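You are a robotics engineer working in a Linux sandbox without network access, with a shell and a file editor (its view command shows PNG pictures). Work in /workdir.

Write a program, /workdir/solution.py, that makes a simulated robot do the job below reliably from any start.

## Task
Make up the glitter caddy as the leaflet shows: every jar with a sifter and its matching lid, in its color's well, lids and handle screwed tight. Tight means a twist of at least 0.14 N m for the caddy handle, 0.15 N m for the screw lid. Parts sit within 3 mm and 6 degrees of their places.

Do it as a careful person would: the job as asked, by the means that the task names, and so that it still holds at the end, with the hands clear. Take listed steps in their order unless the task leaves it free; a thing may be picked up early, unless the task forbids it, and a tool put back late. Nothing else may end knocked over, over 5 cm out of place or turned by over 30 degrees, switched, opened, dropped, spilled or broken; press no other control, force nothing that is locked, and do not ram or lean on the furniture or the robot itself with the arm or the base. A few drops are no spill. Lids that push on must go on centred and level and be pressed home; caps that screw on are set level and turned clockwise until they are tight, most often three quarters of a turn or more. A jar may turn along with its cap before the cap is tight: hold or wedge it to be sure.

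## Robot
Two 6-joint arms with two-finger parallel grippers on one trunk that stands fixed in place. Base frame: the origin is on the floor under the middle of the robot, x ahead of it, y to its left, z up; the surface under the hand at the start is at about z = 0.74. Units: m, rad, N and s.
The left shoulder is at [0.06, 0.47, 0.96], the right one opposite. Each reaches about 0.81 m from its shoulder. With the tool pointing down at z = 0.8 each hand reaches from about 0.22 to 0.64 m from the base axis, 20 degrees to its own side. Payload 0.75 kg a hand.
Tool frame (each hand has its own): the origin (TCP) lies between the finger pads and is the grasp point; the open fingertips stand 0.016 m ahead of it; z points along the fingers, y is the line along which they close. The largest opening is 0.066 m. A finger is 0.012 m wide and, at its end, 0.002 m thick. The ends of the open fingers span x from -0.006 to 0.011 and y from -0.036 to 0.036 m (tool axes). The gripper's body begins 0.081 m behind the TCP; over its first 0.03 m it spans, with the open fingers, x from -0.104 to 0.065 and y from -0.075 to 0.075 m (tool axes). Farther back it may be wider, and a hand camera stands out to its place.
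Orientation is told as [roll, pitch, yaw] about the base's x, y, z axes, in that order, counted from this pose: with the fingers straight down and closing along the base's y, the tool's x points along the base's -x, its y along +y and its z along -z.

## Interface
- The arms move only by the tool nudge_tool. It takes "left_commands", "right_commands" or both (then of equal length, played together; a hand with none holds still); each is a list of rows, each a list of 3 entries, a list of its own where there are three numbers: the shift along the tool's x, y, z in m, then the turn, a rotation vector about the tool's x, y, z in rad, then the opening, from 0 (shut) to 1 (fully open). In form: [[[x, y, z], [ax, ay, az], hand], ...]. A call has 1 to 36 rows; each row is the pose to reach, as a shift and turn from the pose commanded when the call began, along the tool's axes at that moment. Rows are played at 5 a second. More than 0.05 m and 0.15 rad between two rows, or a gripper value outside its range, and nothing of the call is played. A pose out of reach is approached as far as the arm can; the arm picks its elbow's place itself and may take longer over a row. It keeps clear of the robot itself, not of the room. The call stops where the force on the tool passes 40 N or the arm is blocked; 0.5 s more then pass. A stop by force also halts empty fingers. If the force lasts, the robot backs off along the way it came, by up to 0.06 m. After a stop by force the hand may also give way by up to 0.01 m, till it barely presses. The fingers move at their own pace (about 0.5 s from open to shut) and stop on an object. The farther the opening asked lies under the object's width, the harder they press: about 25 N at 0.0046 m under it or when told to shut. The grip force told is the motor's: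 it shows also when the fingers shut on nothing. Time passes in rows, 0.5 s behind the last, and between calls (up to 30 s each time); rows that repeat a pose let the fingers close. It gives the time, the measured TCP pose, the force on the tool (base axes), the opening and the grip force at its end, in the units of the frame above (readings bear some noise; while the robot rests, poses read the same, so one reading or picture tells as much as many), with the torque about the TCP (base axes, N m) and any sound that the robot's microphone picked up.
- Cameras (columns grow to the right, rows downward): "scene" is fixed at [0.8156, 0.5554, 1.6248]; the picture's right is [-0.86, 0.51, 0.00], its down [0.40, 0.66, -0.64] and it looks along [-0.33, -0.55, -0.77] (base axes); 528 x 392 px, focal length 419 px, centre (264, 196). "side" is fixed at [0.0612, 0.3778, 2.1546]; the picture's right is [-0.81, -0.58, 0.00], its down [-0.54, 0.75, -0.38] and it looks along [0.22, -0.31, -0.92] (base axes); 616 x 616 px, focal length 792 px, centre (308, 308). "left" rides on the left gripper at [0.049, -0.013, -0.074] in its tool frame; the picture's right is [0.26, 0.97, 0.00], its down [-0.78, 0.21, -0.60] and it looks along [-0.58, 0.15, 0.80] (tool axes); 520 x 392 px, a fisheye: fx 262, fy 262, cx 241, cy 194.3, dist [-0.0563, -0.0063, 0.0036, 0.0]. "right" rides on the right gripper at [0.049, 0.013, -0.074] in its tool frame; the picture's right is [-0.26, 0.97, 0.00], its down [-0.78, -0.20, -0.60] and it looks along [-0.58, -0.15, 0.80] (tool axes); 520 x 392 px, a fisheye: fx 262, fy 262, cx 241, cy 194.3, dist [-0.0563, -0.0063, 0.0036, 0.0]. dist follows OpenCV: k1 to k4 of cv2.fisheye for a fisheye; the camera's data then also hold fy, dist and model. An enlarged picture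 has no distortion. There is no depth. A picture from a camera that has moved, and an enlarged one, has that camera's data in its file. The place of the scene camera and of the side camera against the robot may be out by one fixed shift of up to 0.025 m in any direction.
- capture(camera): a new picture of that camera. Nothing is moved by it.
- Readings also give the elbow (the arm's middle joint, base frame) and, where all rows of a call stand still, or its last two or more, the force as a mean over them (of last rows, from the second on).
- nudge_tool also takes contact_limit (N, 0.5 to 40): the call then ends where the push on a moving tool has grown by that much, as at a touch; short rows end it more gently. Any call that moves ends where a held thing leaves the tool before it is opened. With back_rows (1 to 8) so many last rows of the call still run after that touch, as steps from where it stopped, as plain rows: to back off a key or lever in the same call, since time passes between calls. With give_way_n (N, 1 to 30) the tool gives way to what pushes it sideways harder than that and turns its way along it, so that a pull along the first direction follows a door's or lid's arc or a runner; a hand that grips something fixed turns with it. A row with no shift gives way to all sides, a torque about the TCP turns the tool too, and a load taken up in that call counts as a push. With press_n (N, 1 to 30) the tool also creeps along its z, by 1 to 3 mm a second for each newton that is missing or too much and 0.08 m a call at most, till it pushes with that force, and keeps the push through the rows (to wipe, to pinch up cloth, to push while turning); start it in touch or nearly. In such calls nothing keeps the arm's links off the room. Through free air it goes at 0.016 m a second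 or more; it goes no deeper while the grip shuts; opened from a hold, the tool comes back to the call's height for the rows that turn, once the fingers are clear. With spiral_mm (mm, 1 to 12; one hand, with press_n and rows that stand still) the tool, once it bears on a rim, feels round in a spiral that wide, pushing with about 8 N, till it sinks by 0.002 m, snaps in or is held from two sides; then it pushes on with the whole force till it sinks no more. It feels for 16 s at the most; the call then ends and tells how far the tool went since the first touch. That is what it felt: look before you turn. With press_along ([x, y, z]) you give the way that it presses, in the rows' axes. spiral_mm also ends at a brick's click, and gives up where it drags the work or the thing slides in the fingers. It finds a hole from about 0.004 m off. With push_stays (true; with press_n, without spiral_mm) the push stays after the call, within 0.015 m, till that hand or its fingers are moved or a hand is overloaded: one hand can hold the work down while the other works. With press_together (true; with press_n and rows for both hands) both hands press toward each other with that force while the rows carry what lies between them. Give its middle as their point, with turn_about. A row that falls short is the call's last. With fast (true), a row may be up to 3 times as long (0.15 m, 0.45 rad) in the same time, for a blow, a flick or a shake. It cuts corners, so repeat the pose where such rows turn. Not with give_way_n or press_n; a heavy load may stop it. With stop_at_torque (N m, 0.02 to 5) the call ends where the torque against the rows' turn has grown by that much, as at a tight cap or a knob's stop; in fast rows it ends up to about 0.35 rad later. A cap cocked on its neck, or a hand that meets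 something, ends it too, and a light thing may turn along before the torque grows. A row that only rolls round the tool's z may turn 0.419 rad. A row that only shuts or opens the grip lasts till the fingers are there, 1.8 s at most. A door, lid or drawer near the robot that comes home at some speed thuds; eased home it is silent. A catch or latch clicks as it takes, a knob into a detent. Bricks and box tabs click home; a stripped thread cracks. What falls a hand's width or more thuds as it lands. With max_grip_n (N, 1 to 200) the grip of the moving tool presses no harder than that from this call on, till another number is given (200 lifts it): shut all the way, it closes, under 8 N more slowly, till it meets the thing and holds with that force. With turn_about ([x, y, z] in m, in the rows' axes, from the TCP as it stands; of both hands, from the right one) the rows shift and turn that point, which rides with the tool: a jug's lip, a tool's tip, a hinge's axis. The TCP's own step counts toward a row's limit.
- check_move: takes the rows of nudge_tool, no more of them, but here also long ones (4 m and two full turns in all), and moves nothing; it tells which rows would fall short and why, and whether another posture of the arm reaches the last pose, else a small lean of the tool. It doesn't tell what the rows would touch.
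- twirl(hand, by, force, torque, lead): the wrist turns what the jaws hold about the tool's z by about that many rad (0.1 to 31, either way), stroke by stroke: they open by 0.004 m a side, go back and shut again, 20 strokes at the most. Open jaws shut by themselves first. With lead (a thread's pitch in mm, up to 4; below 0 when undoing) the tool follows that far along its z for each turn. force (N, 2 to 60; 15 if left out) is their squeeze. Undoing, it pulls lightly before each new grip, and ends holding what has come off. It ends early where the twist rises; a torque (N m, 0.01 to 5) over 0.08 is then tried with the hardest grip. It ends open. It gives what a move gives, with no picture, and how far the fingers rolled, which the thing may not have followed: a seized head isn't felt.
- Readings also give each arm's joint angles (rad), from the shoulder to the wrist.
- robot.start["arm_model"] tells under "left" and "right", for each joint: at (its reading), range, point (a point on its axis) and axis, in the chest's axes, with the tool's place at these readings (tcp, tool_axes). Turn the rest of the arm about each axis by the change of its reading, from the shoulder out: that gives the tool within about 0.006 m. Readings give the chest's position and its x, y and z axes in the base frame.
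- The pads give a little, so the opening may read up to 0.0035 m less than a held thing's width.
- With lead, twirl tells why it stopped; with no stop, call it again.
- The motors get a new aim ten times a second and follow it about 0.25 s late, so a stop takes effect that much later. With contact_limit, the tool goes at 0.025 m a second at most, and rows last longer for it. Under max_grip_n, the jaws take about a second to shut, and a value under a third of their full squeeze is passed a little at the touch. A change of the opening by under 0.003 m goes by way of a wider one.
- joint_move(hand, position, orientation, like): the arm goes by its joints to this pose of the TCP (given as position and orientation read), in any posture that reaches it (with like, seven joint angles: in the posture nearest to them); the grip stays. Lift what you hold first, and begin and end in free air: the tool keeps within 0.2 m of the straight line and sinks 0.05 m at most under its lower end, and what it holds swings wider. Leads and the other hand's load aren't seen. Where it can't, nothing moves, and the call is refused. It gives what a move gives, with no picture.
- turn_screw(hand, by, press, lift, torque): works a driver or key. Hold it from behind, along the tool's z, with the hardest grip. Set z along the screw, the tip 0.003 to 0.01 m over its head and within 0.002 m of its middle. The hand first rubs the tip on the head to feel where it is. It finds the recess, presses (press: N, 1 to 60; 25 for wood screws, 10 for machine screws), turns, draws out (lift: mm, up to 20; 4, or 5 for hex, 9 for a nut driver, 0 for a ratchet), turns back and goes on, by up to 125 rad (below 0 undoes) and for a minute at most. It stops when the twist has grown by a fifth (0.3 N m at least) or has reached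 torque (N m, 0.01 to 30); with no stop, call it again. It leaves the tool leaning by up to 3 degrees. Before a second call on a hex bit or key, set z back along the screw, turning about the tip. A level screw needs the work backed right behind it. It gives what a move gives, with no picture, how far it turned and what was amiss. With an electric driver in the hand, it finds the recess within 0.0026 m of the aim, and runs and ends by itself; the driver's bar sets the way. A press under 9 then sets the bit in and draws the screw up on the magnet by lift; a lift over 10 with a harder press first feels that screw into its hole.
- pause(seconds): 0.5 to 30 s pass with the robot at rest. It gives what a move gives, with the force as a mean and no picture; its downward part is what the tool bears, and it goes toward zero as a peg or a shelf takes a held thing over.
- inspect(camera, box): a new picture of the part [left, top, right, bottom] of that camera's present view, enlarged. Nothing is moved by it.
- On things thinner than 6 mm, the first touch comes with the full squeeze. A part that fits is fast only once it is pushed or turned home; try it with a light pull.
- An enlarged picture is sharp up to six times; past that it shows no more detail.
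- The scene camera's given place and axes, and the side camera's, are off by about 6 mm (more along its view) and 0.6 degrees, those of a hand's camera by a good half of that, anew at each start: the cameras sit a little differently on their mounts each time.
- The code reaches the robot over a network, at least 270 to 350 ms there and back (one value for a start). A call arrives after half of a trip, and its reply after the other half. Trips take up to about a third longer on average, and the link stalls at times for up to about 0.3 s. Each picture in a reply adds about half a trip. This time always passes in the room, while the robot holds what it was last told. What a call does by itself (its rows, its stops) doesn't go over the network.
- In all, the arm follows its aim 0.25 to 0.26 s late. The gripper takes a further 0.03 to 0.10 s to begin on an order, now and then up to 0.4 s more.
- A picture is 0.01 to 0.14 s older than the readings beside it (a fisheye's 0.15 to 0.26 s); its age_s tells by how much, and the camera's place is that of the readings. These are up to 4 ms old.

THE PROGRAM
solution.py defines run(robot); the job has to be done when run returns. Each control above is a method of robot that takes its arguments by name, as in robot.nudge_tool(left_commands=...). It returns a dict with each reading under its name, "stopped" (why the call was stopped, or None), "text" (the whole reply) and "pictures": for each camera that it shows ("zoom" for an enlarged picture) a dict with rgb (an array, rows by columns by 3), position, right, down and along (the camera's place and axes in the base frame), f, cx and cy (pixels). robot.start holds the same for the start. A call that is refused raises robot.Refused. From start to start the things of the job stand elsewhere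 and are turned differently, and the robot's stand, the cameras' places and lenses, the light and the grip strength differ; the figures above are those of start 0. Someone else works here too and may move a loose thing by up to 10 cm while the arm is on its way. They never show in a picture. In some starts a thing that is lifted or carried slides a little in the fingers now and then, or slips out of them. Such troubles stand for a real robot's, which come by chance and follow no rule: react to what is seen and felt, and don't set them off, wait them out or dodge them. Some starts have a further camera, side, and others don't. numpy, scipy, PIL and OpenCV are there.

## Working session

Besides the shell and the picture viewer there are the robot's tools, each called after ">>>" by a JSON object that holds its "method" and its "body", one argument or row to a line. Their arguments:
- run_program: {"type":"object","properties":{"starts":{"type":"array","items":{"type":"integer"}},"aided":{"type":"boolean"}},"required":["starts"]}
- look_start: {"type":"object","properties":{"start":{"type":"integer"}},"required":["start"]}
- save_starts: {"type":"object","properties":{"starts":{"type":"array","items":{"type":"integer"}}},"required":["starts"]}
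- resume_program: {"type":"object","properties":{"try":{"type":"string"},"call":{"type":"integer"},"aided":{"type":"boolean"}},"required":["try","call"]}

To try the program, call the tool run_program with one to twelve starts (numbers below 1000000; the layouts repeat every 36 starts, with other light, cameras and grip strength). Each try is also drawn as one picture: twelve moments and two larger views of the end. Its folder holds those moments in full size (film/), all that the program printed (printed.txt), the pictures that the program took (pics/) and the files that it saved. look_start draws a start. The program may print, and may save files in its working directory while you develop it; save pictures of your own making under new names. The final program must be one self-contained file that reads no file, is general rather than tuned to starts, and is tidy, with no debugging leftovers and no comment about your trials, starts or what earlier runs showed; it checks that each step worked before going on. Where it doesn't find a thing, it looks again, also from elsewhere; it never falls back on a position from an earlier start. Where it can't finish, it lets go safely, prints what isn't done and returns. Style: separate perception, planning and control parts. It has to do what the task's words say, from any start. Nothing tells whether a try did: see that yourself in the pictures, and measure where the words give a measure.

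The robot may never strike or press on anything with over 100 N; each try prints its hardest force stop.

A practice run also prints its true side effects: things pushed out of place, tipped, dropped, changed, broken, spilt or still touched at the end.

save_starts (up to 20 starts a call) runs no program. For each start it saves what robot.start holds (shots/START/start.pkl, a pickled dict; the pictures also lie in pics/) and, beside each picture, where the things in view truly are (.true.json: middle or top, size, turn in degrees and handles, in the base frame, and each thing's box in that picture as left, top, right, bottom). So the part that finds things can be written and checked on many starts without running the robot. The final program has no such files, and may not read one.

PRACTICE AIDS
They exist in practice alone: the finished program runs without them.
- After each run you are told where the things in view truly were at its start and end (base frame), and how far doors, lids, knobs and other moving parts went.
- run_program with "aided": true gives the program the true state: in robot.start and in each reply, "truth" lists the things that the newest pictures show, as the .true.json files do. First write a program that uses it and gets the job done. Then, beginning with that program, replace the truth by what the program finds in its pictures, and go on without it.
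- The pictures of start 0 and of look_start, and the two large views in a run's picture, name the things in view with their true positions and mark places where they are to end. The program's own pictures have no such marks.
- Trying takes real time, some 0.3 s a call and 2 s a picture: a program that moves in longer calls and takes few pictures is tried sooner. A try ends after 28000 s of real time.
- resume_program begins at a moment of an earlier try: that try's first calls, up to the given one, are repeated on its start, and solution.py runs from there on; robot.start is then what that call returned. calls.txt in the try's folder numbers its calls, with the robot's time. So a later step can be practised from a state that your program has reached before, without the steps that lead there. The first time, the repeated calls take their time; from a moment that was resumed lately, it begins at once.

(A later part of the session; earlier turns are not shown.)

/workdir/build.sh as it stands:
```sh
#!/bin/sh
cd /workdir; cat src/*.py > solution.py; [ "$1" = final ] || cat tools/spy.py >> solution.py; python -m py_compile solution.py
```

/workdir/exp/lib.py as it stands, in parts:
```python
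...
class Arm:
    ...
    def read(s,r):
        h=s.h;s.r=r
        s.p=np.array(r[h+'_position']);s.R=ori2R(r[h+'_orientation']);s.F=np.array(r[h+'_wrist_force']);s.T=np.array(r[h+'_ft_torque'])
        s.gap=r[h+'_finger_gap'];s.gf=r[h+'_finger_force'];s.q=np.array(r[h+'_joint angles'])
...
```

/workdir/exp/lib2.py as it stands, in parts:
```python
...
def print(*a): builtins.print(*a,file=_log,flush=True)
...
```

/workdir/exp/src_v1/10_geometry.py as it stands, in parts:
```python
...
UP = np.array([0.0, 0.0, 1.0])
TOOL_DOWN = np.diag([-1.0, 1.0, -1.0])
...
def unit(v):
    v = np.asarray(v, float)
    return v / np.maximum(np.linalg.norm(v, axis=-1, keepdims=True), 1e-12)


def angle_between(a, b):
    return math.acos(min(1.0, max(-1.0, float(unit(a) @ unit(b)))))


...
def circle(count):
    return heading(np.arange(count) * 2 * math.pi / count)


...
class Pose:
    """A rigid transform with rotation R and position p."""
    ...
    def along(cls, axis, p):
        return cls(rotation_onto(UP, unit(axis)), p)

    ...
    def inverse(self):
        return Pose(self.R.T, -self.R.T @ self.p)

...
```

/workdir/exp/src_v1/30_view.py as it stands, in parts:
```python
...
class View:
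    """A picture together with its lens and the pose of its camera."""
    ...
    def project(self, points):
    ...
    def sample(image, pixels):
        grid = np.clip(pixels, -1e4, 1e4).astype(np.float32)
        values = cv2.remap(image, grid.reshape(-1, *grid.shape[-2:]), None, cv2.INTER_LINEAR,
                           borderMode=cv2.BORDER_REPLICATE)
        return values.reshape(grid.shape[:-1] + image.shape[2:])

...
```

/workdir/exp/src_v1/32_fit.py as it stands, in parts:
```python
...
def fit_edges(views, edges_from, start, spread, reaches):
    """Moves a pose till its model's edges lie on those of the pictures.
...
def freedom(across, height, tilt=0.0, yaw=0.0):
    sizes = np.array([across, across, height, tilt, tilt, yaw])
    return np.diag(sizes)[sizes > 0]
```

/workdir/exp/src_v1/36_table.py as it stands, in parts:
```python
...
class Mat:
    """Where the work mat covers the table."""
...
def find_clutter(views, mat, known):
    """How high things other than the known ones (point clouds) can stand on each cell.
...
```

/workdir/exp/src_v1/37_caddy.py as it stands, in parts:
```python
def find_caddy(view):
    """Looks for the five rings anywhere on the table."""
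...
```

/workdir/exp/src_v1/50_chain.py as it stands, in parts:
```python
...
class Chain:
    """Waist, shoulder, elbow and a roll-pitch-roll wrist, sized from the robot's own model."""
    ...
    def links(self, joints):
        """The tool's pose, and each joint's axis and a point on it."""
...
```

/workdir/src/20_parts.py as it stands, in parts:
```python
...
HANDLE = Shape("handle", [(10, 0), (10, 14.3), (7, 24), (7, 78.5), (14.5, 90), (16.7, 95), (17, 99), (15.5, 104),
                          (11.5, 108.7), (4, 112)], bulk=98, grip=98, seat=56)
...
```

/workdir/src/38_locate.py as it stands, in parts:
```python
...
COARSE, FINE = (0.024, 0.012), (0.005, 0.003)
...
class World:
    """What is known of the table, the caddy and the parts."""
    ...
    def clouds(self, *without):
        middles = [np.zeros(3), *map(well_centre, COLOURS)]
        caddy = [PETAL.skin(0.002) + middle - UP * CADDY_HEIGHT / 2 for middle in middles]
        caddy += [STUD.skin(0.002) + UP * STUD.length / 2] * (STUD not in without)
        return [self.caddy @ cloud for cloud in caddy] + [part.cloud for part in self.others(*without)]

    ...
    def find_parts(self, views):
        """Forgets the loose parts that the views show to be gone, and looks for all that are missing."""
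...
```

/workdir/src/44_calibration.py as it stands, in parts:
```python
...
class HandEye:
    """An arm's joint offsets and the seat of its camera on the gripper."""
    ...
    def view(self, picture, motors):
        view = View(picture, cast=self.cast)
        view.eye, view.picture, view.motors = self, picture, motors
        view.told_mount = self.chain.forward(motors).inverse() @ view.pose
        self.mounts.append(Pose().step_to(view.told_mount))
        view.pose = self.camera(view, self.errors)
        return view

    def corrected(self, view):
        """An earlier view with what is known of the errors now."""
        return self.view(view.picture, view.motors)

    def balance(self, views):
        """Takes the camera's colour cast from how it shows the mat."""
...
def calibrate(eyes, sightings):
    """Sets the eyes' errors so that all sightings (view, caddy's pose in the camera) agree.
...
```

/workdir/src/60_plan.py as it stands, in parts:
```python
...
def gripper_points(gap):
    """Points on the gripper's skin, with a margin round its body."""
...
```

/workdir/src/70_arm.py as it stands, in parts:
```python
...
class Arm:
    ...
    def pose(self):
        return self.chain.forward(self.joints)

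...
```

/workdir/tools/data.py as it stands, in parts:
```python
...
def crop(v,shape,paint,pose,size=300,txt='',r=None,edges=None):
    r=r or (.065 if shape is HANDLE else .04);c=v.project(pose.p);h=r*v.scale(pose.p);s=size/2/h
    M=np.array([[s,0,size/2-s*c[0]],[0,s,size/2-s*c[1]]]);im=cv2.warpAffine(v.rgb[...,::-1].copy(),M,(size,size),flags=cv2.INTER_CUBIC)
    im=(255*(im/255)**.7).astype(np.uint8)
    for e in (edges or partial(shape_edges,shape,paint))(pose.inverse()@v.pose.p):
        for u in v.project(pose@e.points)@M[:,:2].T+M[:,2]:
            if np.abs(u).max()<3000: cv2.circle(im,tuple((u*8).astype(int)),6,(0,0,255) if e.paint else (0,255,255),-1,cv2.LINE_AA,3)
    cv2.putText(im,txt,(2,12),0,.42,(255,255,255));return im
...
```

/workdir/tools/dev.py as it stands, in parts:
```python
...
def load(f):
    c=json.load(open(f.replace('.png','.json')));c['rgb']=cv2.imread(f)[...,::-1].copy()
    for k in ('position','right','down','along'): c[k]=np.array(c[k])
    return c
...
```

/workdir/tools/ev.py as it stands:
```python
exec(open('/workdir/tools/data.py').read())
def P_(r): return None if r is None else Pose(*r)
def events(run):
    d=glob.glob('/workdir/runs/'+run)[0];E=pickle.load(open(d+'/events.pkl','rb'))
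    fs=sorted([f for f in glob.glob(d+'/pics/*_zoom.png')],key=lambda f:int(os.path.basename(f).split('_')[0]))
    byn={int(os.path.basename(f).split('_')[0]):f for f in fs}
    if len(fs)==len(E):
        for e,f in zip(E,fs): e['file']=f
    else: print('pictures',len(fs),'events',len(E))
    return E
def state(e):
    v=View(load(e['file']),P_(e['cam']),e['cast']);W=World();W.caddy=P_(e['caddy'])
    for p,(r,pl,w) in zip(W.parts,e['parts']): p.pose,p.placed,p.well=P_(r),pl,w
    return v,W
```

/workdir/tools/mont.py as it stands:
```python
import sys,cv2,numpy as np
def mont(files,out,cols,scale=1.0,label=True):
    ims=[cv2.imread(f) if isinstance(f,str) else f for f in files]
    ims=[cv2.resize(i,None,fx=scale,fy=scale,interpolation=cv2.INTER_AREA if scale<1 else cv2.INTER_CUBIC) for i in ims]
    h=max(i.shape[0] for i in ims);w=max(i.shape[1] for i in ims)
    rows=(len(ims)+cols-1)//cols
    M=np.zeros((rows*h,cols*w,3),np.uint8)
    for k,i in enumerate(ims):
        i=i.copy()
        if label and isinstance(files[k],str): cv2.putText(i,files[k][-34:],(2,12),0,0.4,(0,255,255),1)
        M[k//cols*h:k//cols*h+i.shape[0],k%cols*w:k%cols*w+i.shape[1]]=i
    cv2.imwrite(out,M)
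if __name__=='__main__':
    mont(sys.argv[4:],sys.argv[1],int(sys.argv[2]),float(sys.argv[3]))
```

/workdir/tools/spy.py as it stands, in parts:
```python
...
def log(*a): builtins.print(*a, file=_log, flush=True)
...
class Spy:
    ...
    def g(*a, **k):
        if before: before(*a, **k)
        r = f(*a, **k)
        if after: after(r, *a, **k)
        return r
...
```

```bash
cd /workdir && cat tools/dev.py && cat > tools/body.py <<'EOF'
exec(open('/workdir/tools/dev.py').read())
import re,collections
P=pickle.load(open('runs/024_start1/probe.pkl','rb'))
S=pickle.load(open('shots/1/start.pkl','rb'));CH={s:Chain(S['arm_model'][s],np.round(S['chest position'],3)) for s in SIDES}
D=[];why=collections.Counter();B=[]
for s,ps,t in P:
    ps=[Pose(*p) for p in ps]
    m=re.search(r'row ([\d, ]+) \(row (\d+): ([^;]*)',t)
    bad=set(map(int,m[1].split(','))) if m else set()
    why[m[3] if m else t[:30]]+=1
    if m and 'body' not in m[3]: continue
    first=min([b for b in bad if b>4],default=99)
    for i,p in enumerate(ps,1):
        if 4<i<=first+1: D.append((s,p,i in bad))
    if 5<first<99: B.append((s,ps[first-1]))
if __name__=='__main__':
    print(why,len(D))
    rows=[]
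    for s,p in B:
        tool,ax,pv=CH[s].links(CH[s].inverse(p));g=p@gripper_points(.066);k=g[g[:,0].argmin()]
        rows.append((pv[3][1],s[0],np.round(pv[3]*1000).astype(int),np.round(k*1000).astype(int),np.round(pv[2]*1000).astype(int),np.round(p.p*1000).astype(int)))
    for r in sorted(rows,key=lambda r:r[0])[::2]: print(*r[1:])
EOF
python tools/body.py
```

```text
import sys,glob,json,pickle,os
sys.path.insert(0,'/workdir/tools')
for _f in sorted(glob.glob('/workdir/src/*.py')): exec(compile(open(_f).read(),_f,'exec'))
from mont import mont
np.set_printoptions(precision=2,suppress=True,linewidth=200)
def load(f):
    c=json.load(open(f.replace('.png','.json')));c['rgb']=cv2.imread(f)[...,::-1].copy()
    for k in ('position','right','down','along'): c[k]=np.array(c[k])
    return c
def dots(im,uv,col=(0,0,255),s=1,r=1):
    for u,v in uv:
        if np.isfinite(u+v) and abs(u)<5000 and abs(v)<5000: cv2.circle(im,(int(((u+.5)*s-.5)*8),int(((v+.5)*s-.5)*8)),r*6,col,-1,cv2.LINE_AA,3)
    return im
def bgr(v,s=1): return cv2.resize(v.rgb[...,::-1].astype(np.uint8),None,fx=s,fy=s,interpolation=cv2.INTER_CUBIC)
Counter({'every row is in reach': 104, "the arm would meet the robot's body": 81, 'joint 6 at its end (1 is at the shoulder)': 18, "the arm can't take that pose from this posture": 3, 'joint 2 at its end (1 is at the shoulder)': 3, 'joint 4 at its end (1 is at the shoulder)': 1}) 4233
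r [ 230 -641  952] [ 126 -667  878] [ 156 -567 1234] [ 230 -536  782]
r [ 175 -587  954] [ 143 -606  921] [ 132 -544 1248] [ 290 -518  807]
r [ 241 -578  955] [ 141 -531  846] [ 164 -532 1241] [ 200 -517  769]
r [ 140 -572 1143] [  57 -508 1071] [ -39 -344 1220] [ 140 -465  974]
r [ 198 -565  948] [ 151 -552  940] [ 154 -535 1243] [ 250 -493  770]
r [ 222 -539 1071] [ 123 -465  984] [   8 -448 1261] [ 190 -447  897]
r [ 253 -491  959] [ 162 -519  842] [ 167 -482 1246] [ 240 -521  762]
r [ 218 -487 1083] [ 109 -491  974] [ -28 -461 1253] [ 160 -523  896]
r [ 245 -458 1006] [ 146 -483  895] [  92 -468 1264] [ 220 -496  812]
r [ 207 -446 1085] [ 113 -437  968] [ -41 -486 1248] [ 190 -423  888]
r [ 175 -392 1021] [ 128 -454  921] [  28 -492 1263] [ 240 -467  848]
r [   6 -386 1076] [ -18 -377 1034] [ 149 -608 1218] [ 180 -387  978]
r [ 187 -376  999] [ 127 -335  896] [  75 -459 1265] [ 230 -279  830]
r [  46 -358 1073] [  15 -390 1051] [  78 -610 1231] [ 180 -385  927]
r [ 134 -352 1037] [  61 -322  933] [  27 -523 1259] [ 230 -383  865]
r [ 230 -308  954] [ 155 -224  854] [ 155 -379 1236] [ 230 -229  771]
r [ 239 -286  996] [ 149 -326  882] [ 128 -400 1250] [ 220 -305  798]
r [ 219 -241 1040] [ 120 -197  929] [ 101 -411 1257] [ 180 -186  852]
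r [ 234 -222  946] [ 151 -114  881] [ 157 -331 1215] [220 -90 797]
r [ 145 -171 1003] [ 100 -155  993] [  94 -349 1239] [ 210 -105  826]
r [ 139 -160 1039] [  96 -169  914] [  86 -369 1248] [ 190 -189  849]
r [ 219 -152 1042] [ 126 -163  919] [ 117 -356 1238] [ 190 -166  845]
r [ 274 -119  935] [138 -78 867] [ 176 -279 1169] [240 -13 769]
r [ 171 -114  992] [ 48 -59 912] [ 111 -307 1214] [160  37 863]
r [ 228  -96 1029] [130 -44 921] [ 131 -312 1212] [190   1 858]
l [164 -26 975] [ 63 -36 892] [ 112  223 1133] [220 -86 793]
l [163   1 985] [ 90 -93 932] [ 110  241 1157] [250 -84 826]
r [191  28 939] [145  40 927] [ 128 -212 1109] [260 129 781]
r [201  47 957] [164  28 838] [ 132 -208 1100] [280  -9 783]
l [250  86 983] [154  44 874] [ 152  284 1185] [230  26 793]
l [238 150 992] [143  63 914] [ 141  325 1217] [210  42 827]
l [232 253 956] [156 232 857] [ 152  354 1227] [240 263 757]
l [ 110  330 1048] [  76  366 1047] [  38  531 1259] [210 417 899]
l [ 196  383 1062] [  99  465 1032] [   5  505 1259] [200 438 870]
l [237 388 964] [147 348 845] [ 151  428 1249] [210 300 787]
l [ 244  455 1070] [131 435 966] [  14  474 1262] [180 394 891]
l [ 144  570 1052] [  98  557 1038] [   0  398 1251] [200 578 860]
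l [221 648 954] [152 594 853] [ 150  570 1235] [230 538 787]
```

View /workdir/start0/pics/000_scene.png

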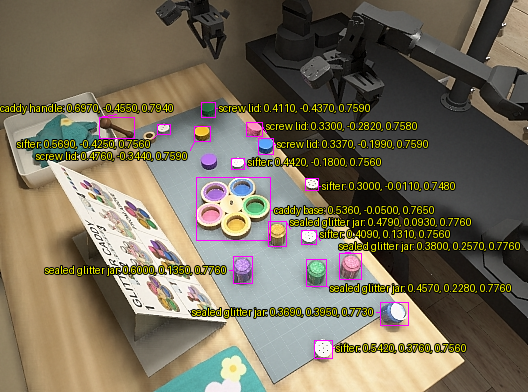

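```bash
cd /workdir && cat > tools/body2.py <<'EOF'
__name__='x';exec(open('/workdir/tools/body.py').read())
G=np.array([p@gripper_points(.066)-CH[s].shoulder for s,p,b in D]);bad=np.array([b for s,p,b in D])
print(bad.sum(),len(bad))
res=[]
for a in np.arange(.08,.125,.005):
  for b in np.arange(-.08,0,.01):
    A=np.maximum(G[...,0]-a,G[...,2]-b).min(1)<0
    for r in np.arange(.07,.15,.01):
      for h in (.05,.1,.15,.3):
        hit=A|((np.hypot(G[...,0],G[...,1])<r)&(G[...,2]<h)).any(1)
        res.append((int((bad&~hit).sum()),int((~bad&hit).sum()),round(a,3),round(b,3),round(r,3),h))
for k in (0,1,2,3,5,8,12,20,30):
    c=[r for r in res if r[0]<=k]
    if c: print(min(c,key=lambda r:r[1]))
EOF
python tools/body2.py; ./build.sh && echo "PROBE = False" >> solution.py && cat exp/e9.py >> solution.py; python - <<'EOF'
import json,glob,numpy as np
P=[]
for s in range(36):
    t=json.load(open(glob.glob('/workdir/shots/%d/pics/*scene.true.json'%s)[0]))
    t=t if isinstance(t,list) else t['things']
    for o in t: P.append((s,o['name'],*o['centre'],o.get('tilt')))
for k,f in (('minx',lambda r:r[2]),('maxx',lambda r:-r[2]),('miny',lambda r:r[3]),('maxy',lambda r:-r[3])):
    print(k,sorted(P,key=f)[:5])
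print([p for p in P if p[5] and p[5]>28])
EOF
```

```text
157 4233
(0, 354, np.float64(0.115), np.float64(-0.08), np.float64(0.07), 0.05)
(0, 354, np.float64(0.115), np.float64(-0.08), np.float64(0.07), 0.05)
(2, 312, np.float64(0.11), np.float64(-0.08), np.float64(0.07), 0.05)
(2, 312, np.float64(0.11), np.float64(-0.08), np.float64(0.07), 0.05)
(2, 312, np.float64(0.11), np.float64(-0.08), np.float64(0.07), 0.05)
(6, 281, np.float64(0.105), np.float64(-0.08), np.float64(0.07), 0.05)
(6, 281, np.float64(0.105), np.float64(-0.08), np.float64(0.07), 0.05)
(18, 250, np.float64(0.1), np.float64(-0.08), np.float64(0.07), 0.05)
(18, 250, np.float64(0.1), np.float64(-0.08), np.float64(0.07), 0.05)
minx [(4, 'sealed glitter jar', 0.262, -0.122, 0.772, 12), (10, 'sealed glitter jar', 0.268, 0.277, 0.772, 15), (9, 'sifter', 0.269, -0.219, 0.749, 4), (9, 'sifter', 0.269, 0.196, 0.749, 4), (27, 'sealed glitter jar', 0.27, 0.167, 0.773, 17)]
maxx [(5, 'screw lid', 0.754, -0.323, 0.751, 0), (18, 'screw lid', 0.723, -0.308, 0.751, 0), (20, 'screw lid', 0.716, -0.351, 0.751, 0), (24, 'screw lid', 0.709, -0.326, 0.751, 0), (31, 'screw lid', 0.705, -0.32, 0.751, 0)]
miny [(4, 'caddy handle', 0.609, -0.586, 0.754, 86), (20, 'screw lid', 0.525, -0.556, 0.751, 0), (6, 'screw lid', 0.51, -0.55, 0.751, 0), (10, 'caddy handle', 0.402, -0.542, 0.796, 0), (23, 'caddy handle', 0.403, -0.541, 0.754, 85)]
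maxy [(33, 'sealed glitter jar', 0.467, 0.484, 0.768, 0), (3, 'sealed glitter jar', 0.431, 0.48, 0.762, 90), (17, 'sealed glitter jar', 0.459, 0.464, 0.768, 0), (27, 'sealed glitter jar', 0.418, 0.449, 0.772, 14), (9, 'sealed glitter jar', 0.431, 0.446, 0.773, 16)]
[(0, 'caddy handle', 0.697, -0.455, 0.794, 38), (3, 'sealed glitter jar', 0.431, 0.48, 0.762, 90), (4, 'sealed glitter jar', 0.423, 0.383, 0.762, 90), (4, 'caddy handle', 0.609, -0.586, 0.754, 86), (10, 'sifter', 0.28, 0.372, 0.754, 35), (13, 'sealed glitter jar', 0.393, 0.431, 0.762, 90), (17, 'sifter', 0.329, 0.109, 0.753, 29), (20, 'sifter', 0.33, -0.087, 0.754, 34), (23, 'caddy handle', 0.403, -0.541, 0.754, 85), (24, 'sifter', 0.461, -0.485, 0.754, 35), (29, 'sifter', 0.279, 0.049, 0.753, 29), (33, 'caddy handle', 0.647, -0.363, 0.794, 37)]
```

```bash
cd /workdir && cat > tools/body2.py <<'EOF'
__name__='x';exec(open('/workdir/tools/body.py').read())
bad=np.array([b for s,p,b in D])
def trial(pts,label):
    G=np.array([p@pts-CH[s].shoulder for s,p,b in D]);res=[]
    for a in np.arange(.02,.125,.005):
      for b in np.arange(-.2,-.04,.01):
        d=np.hypot(np.maximum(G[...,0]-a,0),np.maximum(G[...,2]-b,0)).min(1)
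        for r,h in ((0,0),(.06,.05),(.07,.1),(.08,.1),(.09,.1),(.08,.03),(.1,.03)):
            C=((np.hypot(G[...,0],G[...,1])<r)&(G[...,2]<h)).any(1)
            m=np.sort(d[bad&~C])[-1]+1e-6
            res.append((int((~bad&((d<m)|C)).sum()),round(float(a),3),round(float(b),3),round(float(m),4),r,h))
    print(label,sorted(res)[:3])
trial(gripper_points(.066),'all')
trial(gripper_points(.03),'shut')
trial(np.array([[0,0,z] for z in np.arange(0,-.21,-.02)]),'axis')
from scipy.optimize import differential_evolution
R=np.array([p.R for s,p,b in D]);T=np.array([p.p-CH[s].shoulder for s,p,b in D])
def clear(v):
    C=np.array([[v[2],0,v[3]],[v[5],v[6],v[7]],[v[5],-v[6],v[7]],[0,0,v[9]],[v[11],0,v[12]]]);r=np.array([v[4],v[8],v[8],v[10],v[13]])
    G=np.einsum('nij,kj->nki',R,C)+T[:,None]
    dx,dz=G[...,0]-v[0],G[...,2]-v[1]
    d=np.hypot(np.maximum(dx,0),np.maximum(dz,0))+np.minimum(np.maximum(dx,dz),0)
    e=np.hypot(np.hypot(G[...,0],G[...,1]),np.maximum(G[...,2]-v[15],0))-v[14]
    return (np.minimum(d,e)-r).min(1)
def f(v):
    c=clear(v);return np.sum(np.logaddexp(0,np.where(bad,c,-c)/.002)*np.where(bad,3,1))
o=differential_evolution(f,[(.03,.1),(-.15,-.05),(-.11,-.03),(-.16,-.09),(.01,.07),(-.03,.03),(0,.08),(-.12,-.06),(.01,.08),(-.2,-.1),(.02,.08),(0,.07),(-.1,0),(.01,.06),(.02,.1),(-.1,.1)],maxiter=150,popsize=8,seed=1,tol=0)
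c=clear(o.x);print(np.round(o.x*1000),o.fun,np.sort(c[bad])[-8:]*1000,np.sort(c[~bad])[:8]*1000)
EOF
time python tools/body2.py
```

```text
all [(179, 0.115, -0.14, 0.0173, 0.08, 0.03), (181, 0.12, -0.13, 0.0086, 0.08, 0.03), (183, 0.105, -0.16, 0.0376, 0.08, 0.03)]
shut [(206, 0.115, -0.13, 0.0191, 0.08, 0.03), (208, 0.12, -0.13, 0.0162, 0.08, 0.03), (218, 0.11, -0.13, 0.023, 0.08, 0.03)]
axis [(932, 0.02, -0.16, 0.1911, 0.09, 0.1), (949, 0.03, -0.15, 0.1794, 0.09, 0.1), (954, 0.035, -0.15, 0.1754, 0.09, 0.1)]
[ 100. -139.  -62. -129.   70.   -1.   31.  -61.   63. -193.   78.    0.  -15.   59.   85.  -92.] 226.4423083193439 [1.69 2.3  4.55 4.75 5.2  5.36 5.63 7.01] [-14.87 -13.3  -11.88  -9.42  -9.1   -7.51  -6.49  -6.47]
real	1m57.606s
user	1m57.155s
sys	0m0.754s
```

>>> {"method": "run_program", "body": {
  "starts": [0,3,4,5,6,8,11,12,13,14,15,16],
  "aided": true
}}

```text
start 0: the simulator could not run this start; take another

start 3: the simulator could not run this start; take another

start 4: the simulator could not run this start; take another

start 5: the simulator could not run this start; take another

start 6: the simulator could not run this start; take another

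start 8: the simulator could not run this start; take another

start 11: the simulator could not run this start; take another

start 12: the simulator could not run this start; take another

start 13: the simulator could not run this start; take another

start 14: the simulator could not run this start; take another

start 15: the simulator could not run this start; take another

start 16: the simulator could not run this start; take another
```

```bash
cd /workdir && python -m py_compile solution.py && tail -5 solution.py && ls runs | tail -14 && df -h /workdir | tail -1 && du -sh runs && free -m
```

```text
    pickle.dump(out, open('probe.pkl', 'wb'))
def _assemble(job):
    job.scout.get_bearings()
    if PROBE: _probe(job)
Job.assemble = _assemble
023_start9
024_start1
025_start0
025_start11
025_start12
025_start13
025_start14
025_start15
025_start16
025_start3
025_start4
025_start5
025_start6
025_start8
/dev/vda        252G  2.7G   79G   4% /
962M	runs
               total        used        free      shared  buff/cache   available
Mem:            3984         351        3679          13         155        3633
Swap:              0           0           0
```

>>> {"method": "run_program", "body": {
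  "starts": [0],
  "aided": true
}}

```text
start 0: the program ran to its end; ended at 120 s after 52 calls; force stops 0; side effects: none; picture: runs/026_start0/film.png
truly, at the start (base frame, m): caddy base middle [0.536, -0.05, 0.765], turned -90.0 degrees; sifter middle [0.542, 0.376, 0.756], turned -60.0 degrees; sealed glitter jar middle [0.38, 0.257, 0.776], turned -104.0 degrees; sifter middle [0.409, 0.131, 0.756], turned 63.0 degrees; sealed glitter jar middle [0.479, 0.093, 0.776], turned 16.0 degrees; sifter middle [0.3, -0.011, 0.748], turned -166.0 degrees; sealed glitter jar middle [0.457, 0.228, 0.776], turned -31.0 degrees; sifter middle [0.442, -0.18, 0.756], turned 96.0 degrees; sealed glitter jar middle [0.369, 0.395, 0.773], turned -144.0 degrees; sifter middle [0.569, -0.425, 0.756], turned 164.0 degrees; sealed glitter jar middle [0.6, 0.135, 0.776], turned -2.0 degrees; caddy handle middle [0.697, -0.455, 0.794], turned 138.0 degrees; screw lid middle [0.33, -0.282, 0.758], turned -80.0 degrees; screw lid middle [0.476, -0.344, 0.759], turned -43.0 degrees; screw lid middle [0.411, -0.437, 0.759], turned -151.0 degrees; screw lid middle [0.337, -0.199, 0.759], turned 49.0 degrees
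truly, at the end (base frame, m): caddy base middle [0.536, -0.05, 0.765], turned -90.0 degrees; sifter middle [0.542, 0.376, 0.756], turned -60.0 degrees; sealed glitter jar middle [0.38, 0.257, 0.776], turned -104.0 degrees; sifter middle [0.409, 0.131, 0.756], turned 63.0 degrees; sealed glitter jar middle [0.479, 0.093, 0.776], turned 16.0 degrees; sifter middle [0.3, -0.011, 0.748], turned -166.0 degrees; sealed glitter jar middle [0.457, 0.228, 0.776], turned -31.0 degrees; sifter middle [0.442, -0.18, 0.756], turned 96.0 degrees; sealed glitter jar middle [0.369, 0.395, 0.773], turned -144.0 degrees; sifter middle [0.569, -0.425, 0.756], turned 164.0 degrees; sealed glitter jar middle [0.6, 0.135, 0.776], turned -2.0 degrees; caddy handle middle [0.697, -0.455, 0.794], turned 138.0 degrees; screw lid middle [0.33, -0.282, 0.758], turned -80.0 degrees; screw lid middle [0.476, -0.344, 0.759], turned -43.0 degrees; screw lid middle [0.411, -0.437, 0.759], turned -151.0 degrees; screw lid middle [0.337, -0.199, 0.759], turned 49.0 degrees
done 0/16, calls 52, pictures 22, cpu 27 s, setbacks 0
```

```bash
cd /workdir && for d in runs/025_*; do echo $d $(ls $d | tr '\n' ' ') $(ls $d/pics 2>/dev/null | wc -l); done; ls -la --time-style=full-iso runs/025_start0 runs/026_start0 | head -30
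```

```text
runs/025_start0 log.txt pics printed.txt solution.py 52
runs/025_start11 log.txt pics printed.txt solution.py 52
runs/025_start12 log.txt map50.pkl pics printed.txt solution.py 52
runs/025_start13 log.txt pics printed.txt solution.py 50
runs/025_start14 log.txt pics printed.txt solution.py 52
runs/025_start15 log.txt pics printed.txt solution.py 52
runs/025_start16 log.txt pics printed.txt solution.py 52
runs/025_start3 log.txt pics printed.txt solution.py 52
runs/025_start4 log.txt pics printed.txt solution.py 52
runs/025_start5 log.txt map50.pkl pics printed.txt solution.py 52
runs/025_start6 log.txt pics printed.txt solution.py 52
runs/025_start8 log.txt pics printed.txt solution.py 52
runs/025_start0:
total 112
drwxr-xr-x  4 agent agent  4096 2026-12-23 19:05:20.661503762 +0000 .
drwxr-xr-x 53 agent agent  4096 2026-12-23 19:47:49.445611266 +0000 ..
drwxr-xr-x  2 agent agent  4096 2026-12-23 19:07:24.125508970 +0000 .link
-rw-r--r--  1 agent agent  3367 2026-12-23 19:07:25.849509043 +0000 log.txt
drwxr-xr-x  2 agent agent  4096 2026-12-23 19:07:24.122415650 +0000 pics
-rw-r--r--  1 agent agent     0 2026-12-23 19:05:20.116257674 +0000 printed.txt
-rw-r--r--  1 agent agent 92311 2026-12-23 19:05:19.775676070 +0000 solution.py

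runs/026_start0:
total 2048
drwxr-xr-x  4 agent agent    4096 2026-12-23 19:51:03.989619471 +0000 .
drwxr-xr-x 53 agent agent    4096 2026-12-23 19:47:49.445611266 +0000 ..
-rw-r--r--  1 agent agent    1014 1970-01-01 00:00:00.000000000 +0000 calls.txt
-rw-r--r--  1 agent agent   64342 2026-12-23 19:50:49.733370417 +0000 events.pkl
drwxr-xr-x  2 agent agent    4096 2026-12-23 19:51:03.977619471 +0000 film
-rw-r--r--  1 agent agent 1373103 1970-01-01 00:00:00.000000000 +0000 film.png
-rw-r--r--  1 agent agent    4879 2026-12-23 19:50:49.728477383 +0000 log.txt
-rw-r--r--  1 agent agent  518633 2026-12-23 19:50:25.554848293 +0000 map50.pkl
-rw-r--r--  1 agent agent    7827 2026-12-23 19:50:49.733881007 +0000 moves.pkl
drwxr-xr-x  2 agent agent    4096 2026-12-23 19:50:02.549902249 +0000 pics
-rw-r--r--  1 agent agent      55 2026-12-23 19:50:49.733881007 +0000 printed.txt
-rw-r--r--  1 agent agent   92311 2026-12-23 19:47:49.449611266 +0000 solution.py
```

```bash
cd /workdir && cat > tools/sv.py <<'EOF'
exec(open('/workdir/tools/ev.py').read())
import re,resource
def survey(run):
    """calibrated views of the first survey, the caddy and the truth (moved into the program's frame)"""
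    d=glob.glob('/workdir/runs/'+run)[0];s=int(d.split('start')[-1]);cache_=d+'/survey.pkl'
    fs=sorted(glob.glob(d+'/pics/*_zoom.png'),key=lambda f:int(os.path.basename(f).split('_')[0]))
    if not os.path.exists(cache_):
        L=open(d+'/log.txt').read().split('\nCAL')[0];who=re.findall(r"zoom \['(\w+)'",L);fs=fs[:len(who)]
        S=pickle.load(open('/workdir/shots/%d/start.pkl'%s,'rb'))
        eyes={k:HandEye(Chain(S['arm_model'][k],np.round(S['chest position'],3))) for k in SIDES}
        k=[i for i,w in enumerate(who) if w=='sweep'][6];V=[]
        for i,f in enumerate(fs):
            side=SIDES[i>=k];eye=eyes[side];c=load(f)
            tool=Pose(Rotation.from_euler('xyz',S[side+'_orientation']).as_matrix()@TOOL_DOWN,S[side+'_position']);cam0=View(S['pictures'][side]).pose
            V.append((eye,c,tool.inverse()@cam0))
        return V,who,fs
EOF
cat runs/025_start3/pics/$(ls runs/025_start3/pics | grep zoom.json | head -1); tail -4 runs/025_start3/log.txt | cut -c1-400; python - <<'EOF'
exec(open('/workdir/tools/ev.py').read())
import resource
m=lambda s:print(s,resource.getrusage(0).ru_maxrss//1024,'MB',round(time.process_time(),1))
m('start');E=events('026_start0');V=[state(e)[0] for e in E];m('loaded')
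for v in V: find_caddy(v)
m('caddy');V2=[v for v,e in zip(V,E) if e['who'][-1]=='look'];W=World();W.caddy=find_caddy(V[-1]).pose;W.mat=Mat(V2);m('mat');W.find_parts(V2);m('parts');find_clutter(V2,W.mat,W.clouds());m('clutter');print(V[0].rgb.shape)
EOF
```

```text
{"position": [0.2863, -0.1419, 1.1569], "right": [-0.5863, 0.8097, -0.0254], "down": [0.6847, 0.512, 0.5186], "along": [0.433, 0.2866, -0.8546], "f": 293.9, "cx": 259.8, "cy": 371.3, "age_s": 0.24}  #48 zoom ['get_bearings', '_tour']
  #49 nudge l 10  t97 [429.5 192.9 952.4] q6 2.21 F [ 6 -4 -1] Tz -0.07 gap 66.0/0  
  #50 zoom ['get_bearings', '_tour']
CAL [480.8   2.1 771.6] ax[0. 0.] misses [0.5 0.3 0.5 0.2 0.3 0.3 0.2 0.5 0.2 0.4 0.6 0.5] [-0.7 -0.5  0.4  2.1 -0.7  1.4  2.6 -1.3 -3.1 -0.2  0.4  0.2] [-0.2 -0.  -0.4  0.6  1.   2.6 -1.9  5.  -1.7  0.2  0.   0.1]
start 96 MB 0.6
loaded 114 MB 0.9
caddy 337 MB 4.1
mat 344 MB 4.3
parts 383 MB 26.3
clutter 492 MB 27.2
(520, 520, 3)
```

```bash
cd /workdir && cat > tools/sv.py <<'EOF'
exec(open('/workdir/tools/ev.py').read())
import re
def survey(run):
    """calibrated views of the first survey, the caddy, and the truth"""
    d=glob.glob('/workdir/runs/'+run)[0];s=int(d.split('start')[-1]);cf=d+'/survey.pkl'
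    if not os.path.exists(cf):
        fs=sorted(glob.glob(d+'/pics/*_zoom.png'),key=lambda f:int(os.path.basename(f).split('_')[0]))
        L=open(d+'/log.txt').read().split('\nCAL')[0];who=re.findall(r"zoom \['(\w+)'",L);fs=fs[:len(who)]
        S=pickle.load(open('/workdir/shots/%d/start.pkl'%s,'rb'))
        eyes={k:HandEye(Chain(S['arm_model'][k],np.round(S['chest position'],3))) for k in SIDES}
        k=[i for i,w in enumerate(who) if w=='sweep'][6];V=[]
        for i,f in enumerate(fs):
            side=SIDES[i>=k];eye=eyes[side];c=load(f)
            tool=Pose(Rotation.from_euler('xyz',S[side+'_orientation']).as_matrix()@TOOL_DOWN,S[side+'_position'])
            mount=tool.inverse()@View(S['pictures'][side]).pose
            V.append(eye.view(c,eye.chain.inverse(View(c).pose@mount.inverse())))
        for eye in eyes.values(): eye.balance([v for v,w in zip(V,who) if w=='sweep' and v.eye is eye])
        V=[v.eye.corrected(v) for v in V];G=[]
        for v,w in zip(V,who):
            if w!='sweep':
                fit=find_caddy(v)
                if fit.support>.55 and fit.visible>.7: G.append((v,v.pose.inverse()@fit.pose))
        caddy,miss=calibrate(list(eyes.values()),G);V=[v.eye.corrected(v) for v in V];print(run,np.max(miss))
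        T={}
        for f in sorted(glob.glob('/workdir/shots/%d/pics/*.true.json'%s)):
            t=json.load(open(f));t=t if isinstance(t,list) else t['things']
            for o in t: T[tuple(o['centre'])]=o
        pickle.dump(([(f,(v.pose.R,v.pose.p),v.cast,w) for f,v,w in zip(fs,V,who)],(caddy.R,caddy.p),list(T.values())),open(cf,'wb'))
    V,caddy,T=pickle.load(open(cf,'rb'))
    return [View(load(f),Pose(*p),c) for f,p,c,w in V if w=='sweep'],Pose(*caddy),T
SURVEYS=['025_start%d'%s for s in (0,3,4,5,6,8,11,12,14,15,16)]+['024_start1']+['023_start%d'%s for s in (2,7,9,10,18,23)]
EOF
python - <<'EOF'
exec(open('/workdir/tools/sv.py').read())
for r in SURVEYS: V,c,T=survey(r)
print(len(T),T[0],[t for t in T if 'handle' in t['name']])
ims=[]
for run,ns in (('023_start18',(535,541,544)),('023_start9',(596,602))):
    for e in events(run):
        if e['n'] in ns:
            v,W=state(e);t=[t for t in e['truth'] if 'handle' in t['name']][0];ax=UP if e['load'] is None else -P_(e['tool']).z
            f=fit_edges([v],W.handle.edges,Pose.along(ax,P_(e['G'])@np.array(t['centre'])),freedom(.002,.002,.02,.02),FINE+(.002,))
            ims.append(crop(v,HANDLE,'brown',f.pose,500,'%.2f %.2f'%(f.support,f.visible),r=.06))
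mont(ims,'view/a.png',3)
EOF
```

```text
025_start0 0.0006097038150590955
025_start3 0.0006273432540320418
025_start4 0.00047890034978661144
025_start5 0.0005452343186440465
025_start6 0.0006063595579064007
025_start8 0.0006162133673120551
025_start11 0.00036897962143770475
025_start12 0.00065422648326895
025_start14 0.0007112395859076299
025_start15 0.0005534548997929174
025_start16 0.0008933326147104384
024_start1 0.0008199777775529087
023_start2 0.0006715734367301198
023_start7 0.000528135528055399
023_start9 0.0010204120290298938
023_start10 0.0005857387480617451
023_start18 0.0006401341610068978
023_start23 0.0003822510708829353
16 {'name': 'caddy base', 'centre': [0.536, -0.05, 0.765], 'size': [0.194, 0.188, 0.034], 'yaw': -90.0, 'tilt': 0, 'foot_top_z': [0.748, 0.782], 'box': [194, 265, 284, 356]} [{'name': 'caddy handle', 'centre': [0.403, -0.541, 0.754], 'size': [0.034, 0.034, 0.112], 'yaw': -174.0, 'tilt': 85, 'foot_top_z': [0.727, 0.781], 'box': [453, 281, 505, 307]}]
```

View /workdir/view/a.png

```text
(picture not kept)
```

```bash
cd /workdir && python - <<'EOF'
exec(open('/workdir/tools/sv.py').read())
ims=[]
for run,lo in (('023_start18',560),('023_start9',620)):
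    E=[e for e in events(run) if e['n']>lo and e['parts'][-1][0] is not None][:4]
    for e in E[:3]:
        v,W=state(e);P=W.handle.pose;side=unit(np.cross(P.z,v.pose.p-P.p))
        h,r=np.meshgrid(np.arange(-6,119,1/6)/1000-.056,np.arange(-22,22,1/6)/1000)
        im=v.sample(v.rgb[...,::-1].copy(),v.project(P.p+h[...,None]*P.z+r[...,None]*side));im=(255*(im/255)**.7).astype(np.uint8)
        for rr,hh in HANDLE.body:
            for s in (-1,1): cv2.circle(im,(int((hh+.056+.006)*6000),int((s*rr+.022)*6000)),2,(0,0,255),-1)
        for k in range(0,120,10): cv2.putText(im,'|%d'%k,((k+6)*6-2,12),0,.4,(0,255,255))
        cv2.putText(im,'%.0f deg'%np.degrees(angle_between(P.z,v.pose.p-P.p)),(200,40),0,.5,(0,255,255));ims.append(im)
mont(ims,'view/a.png',2)
EOF
```

```text
(no output)
```

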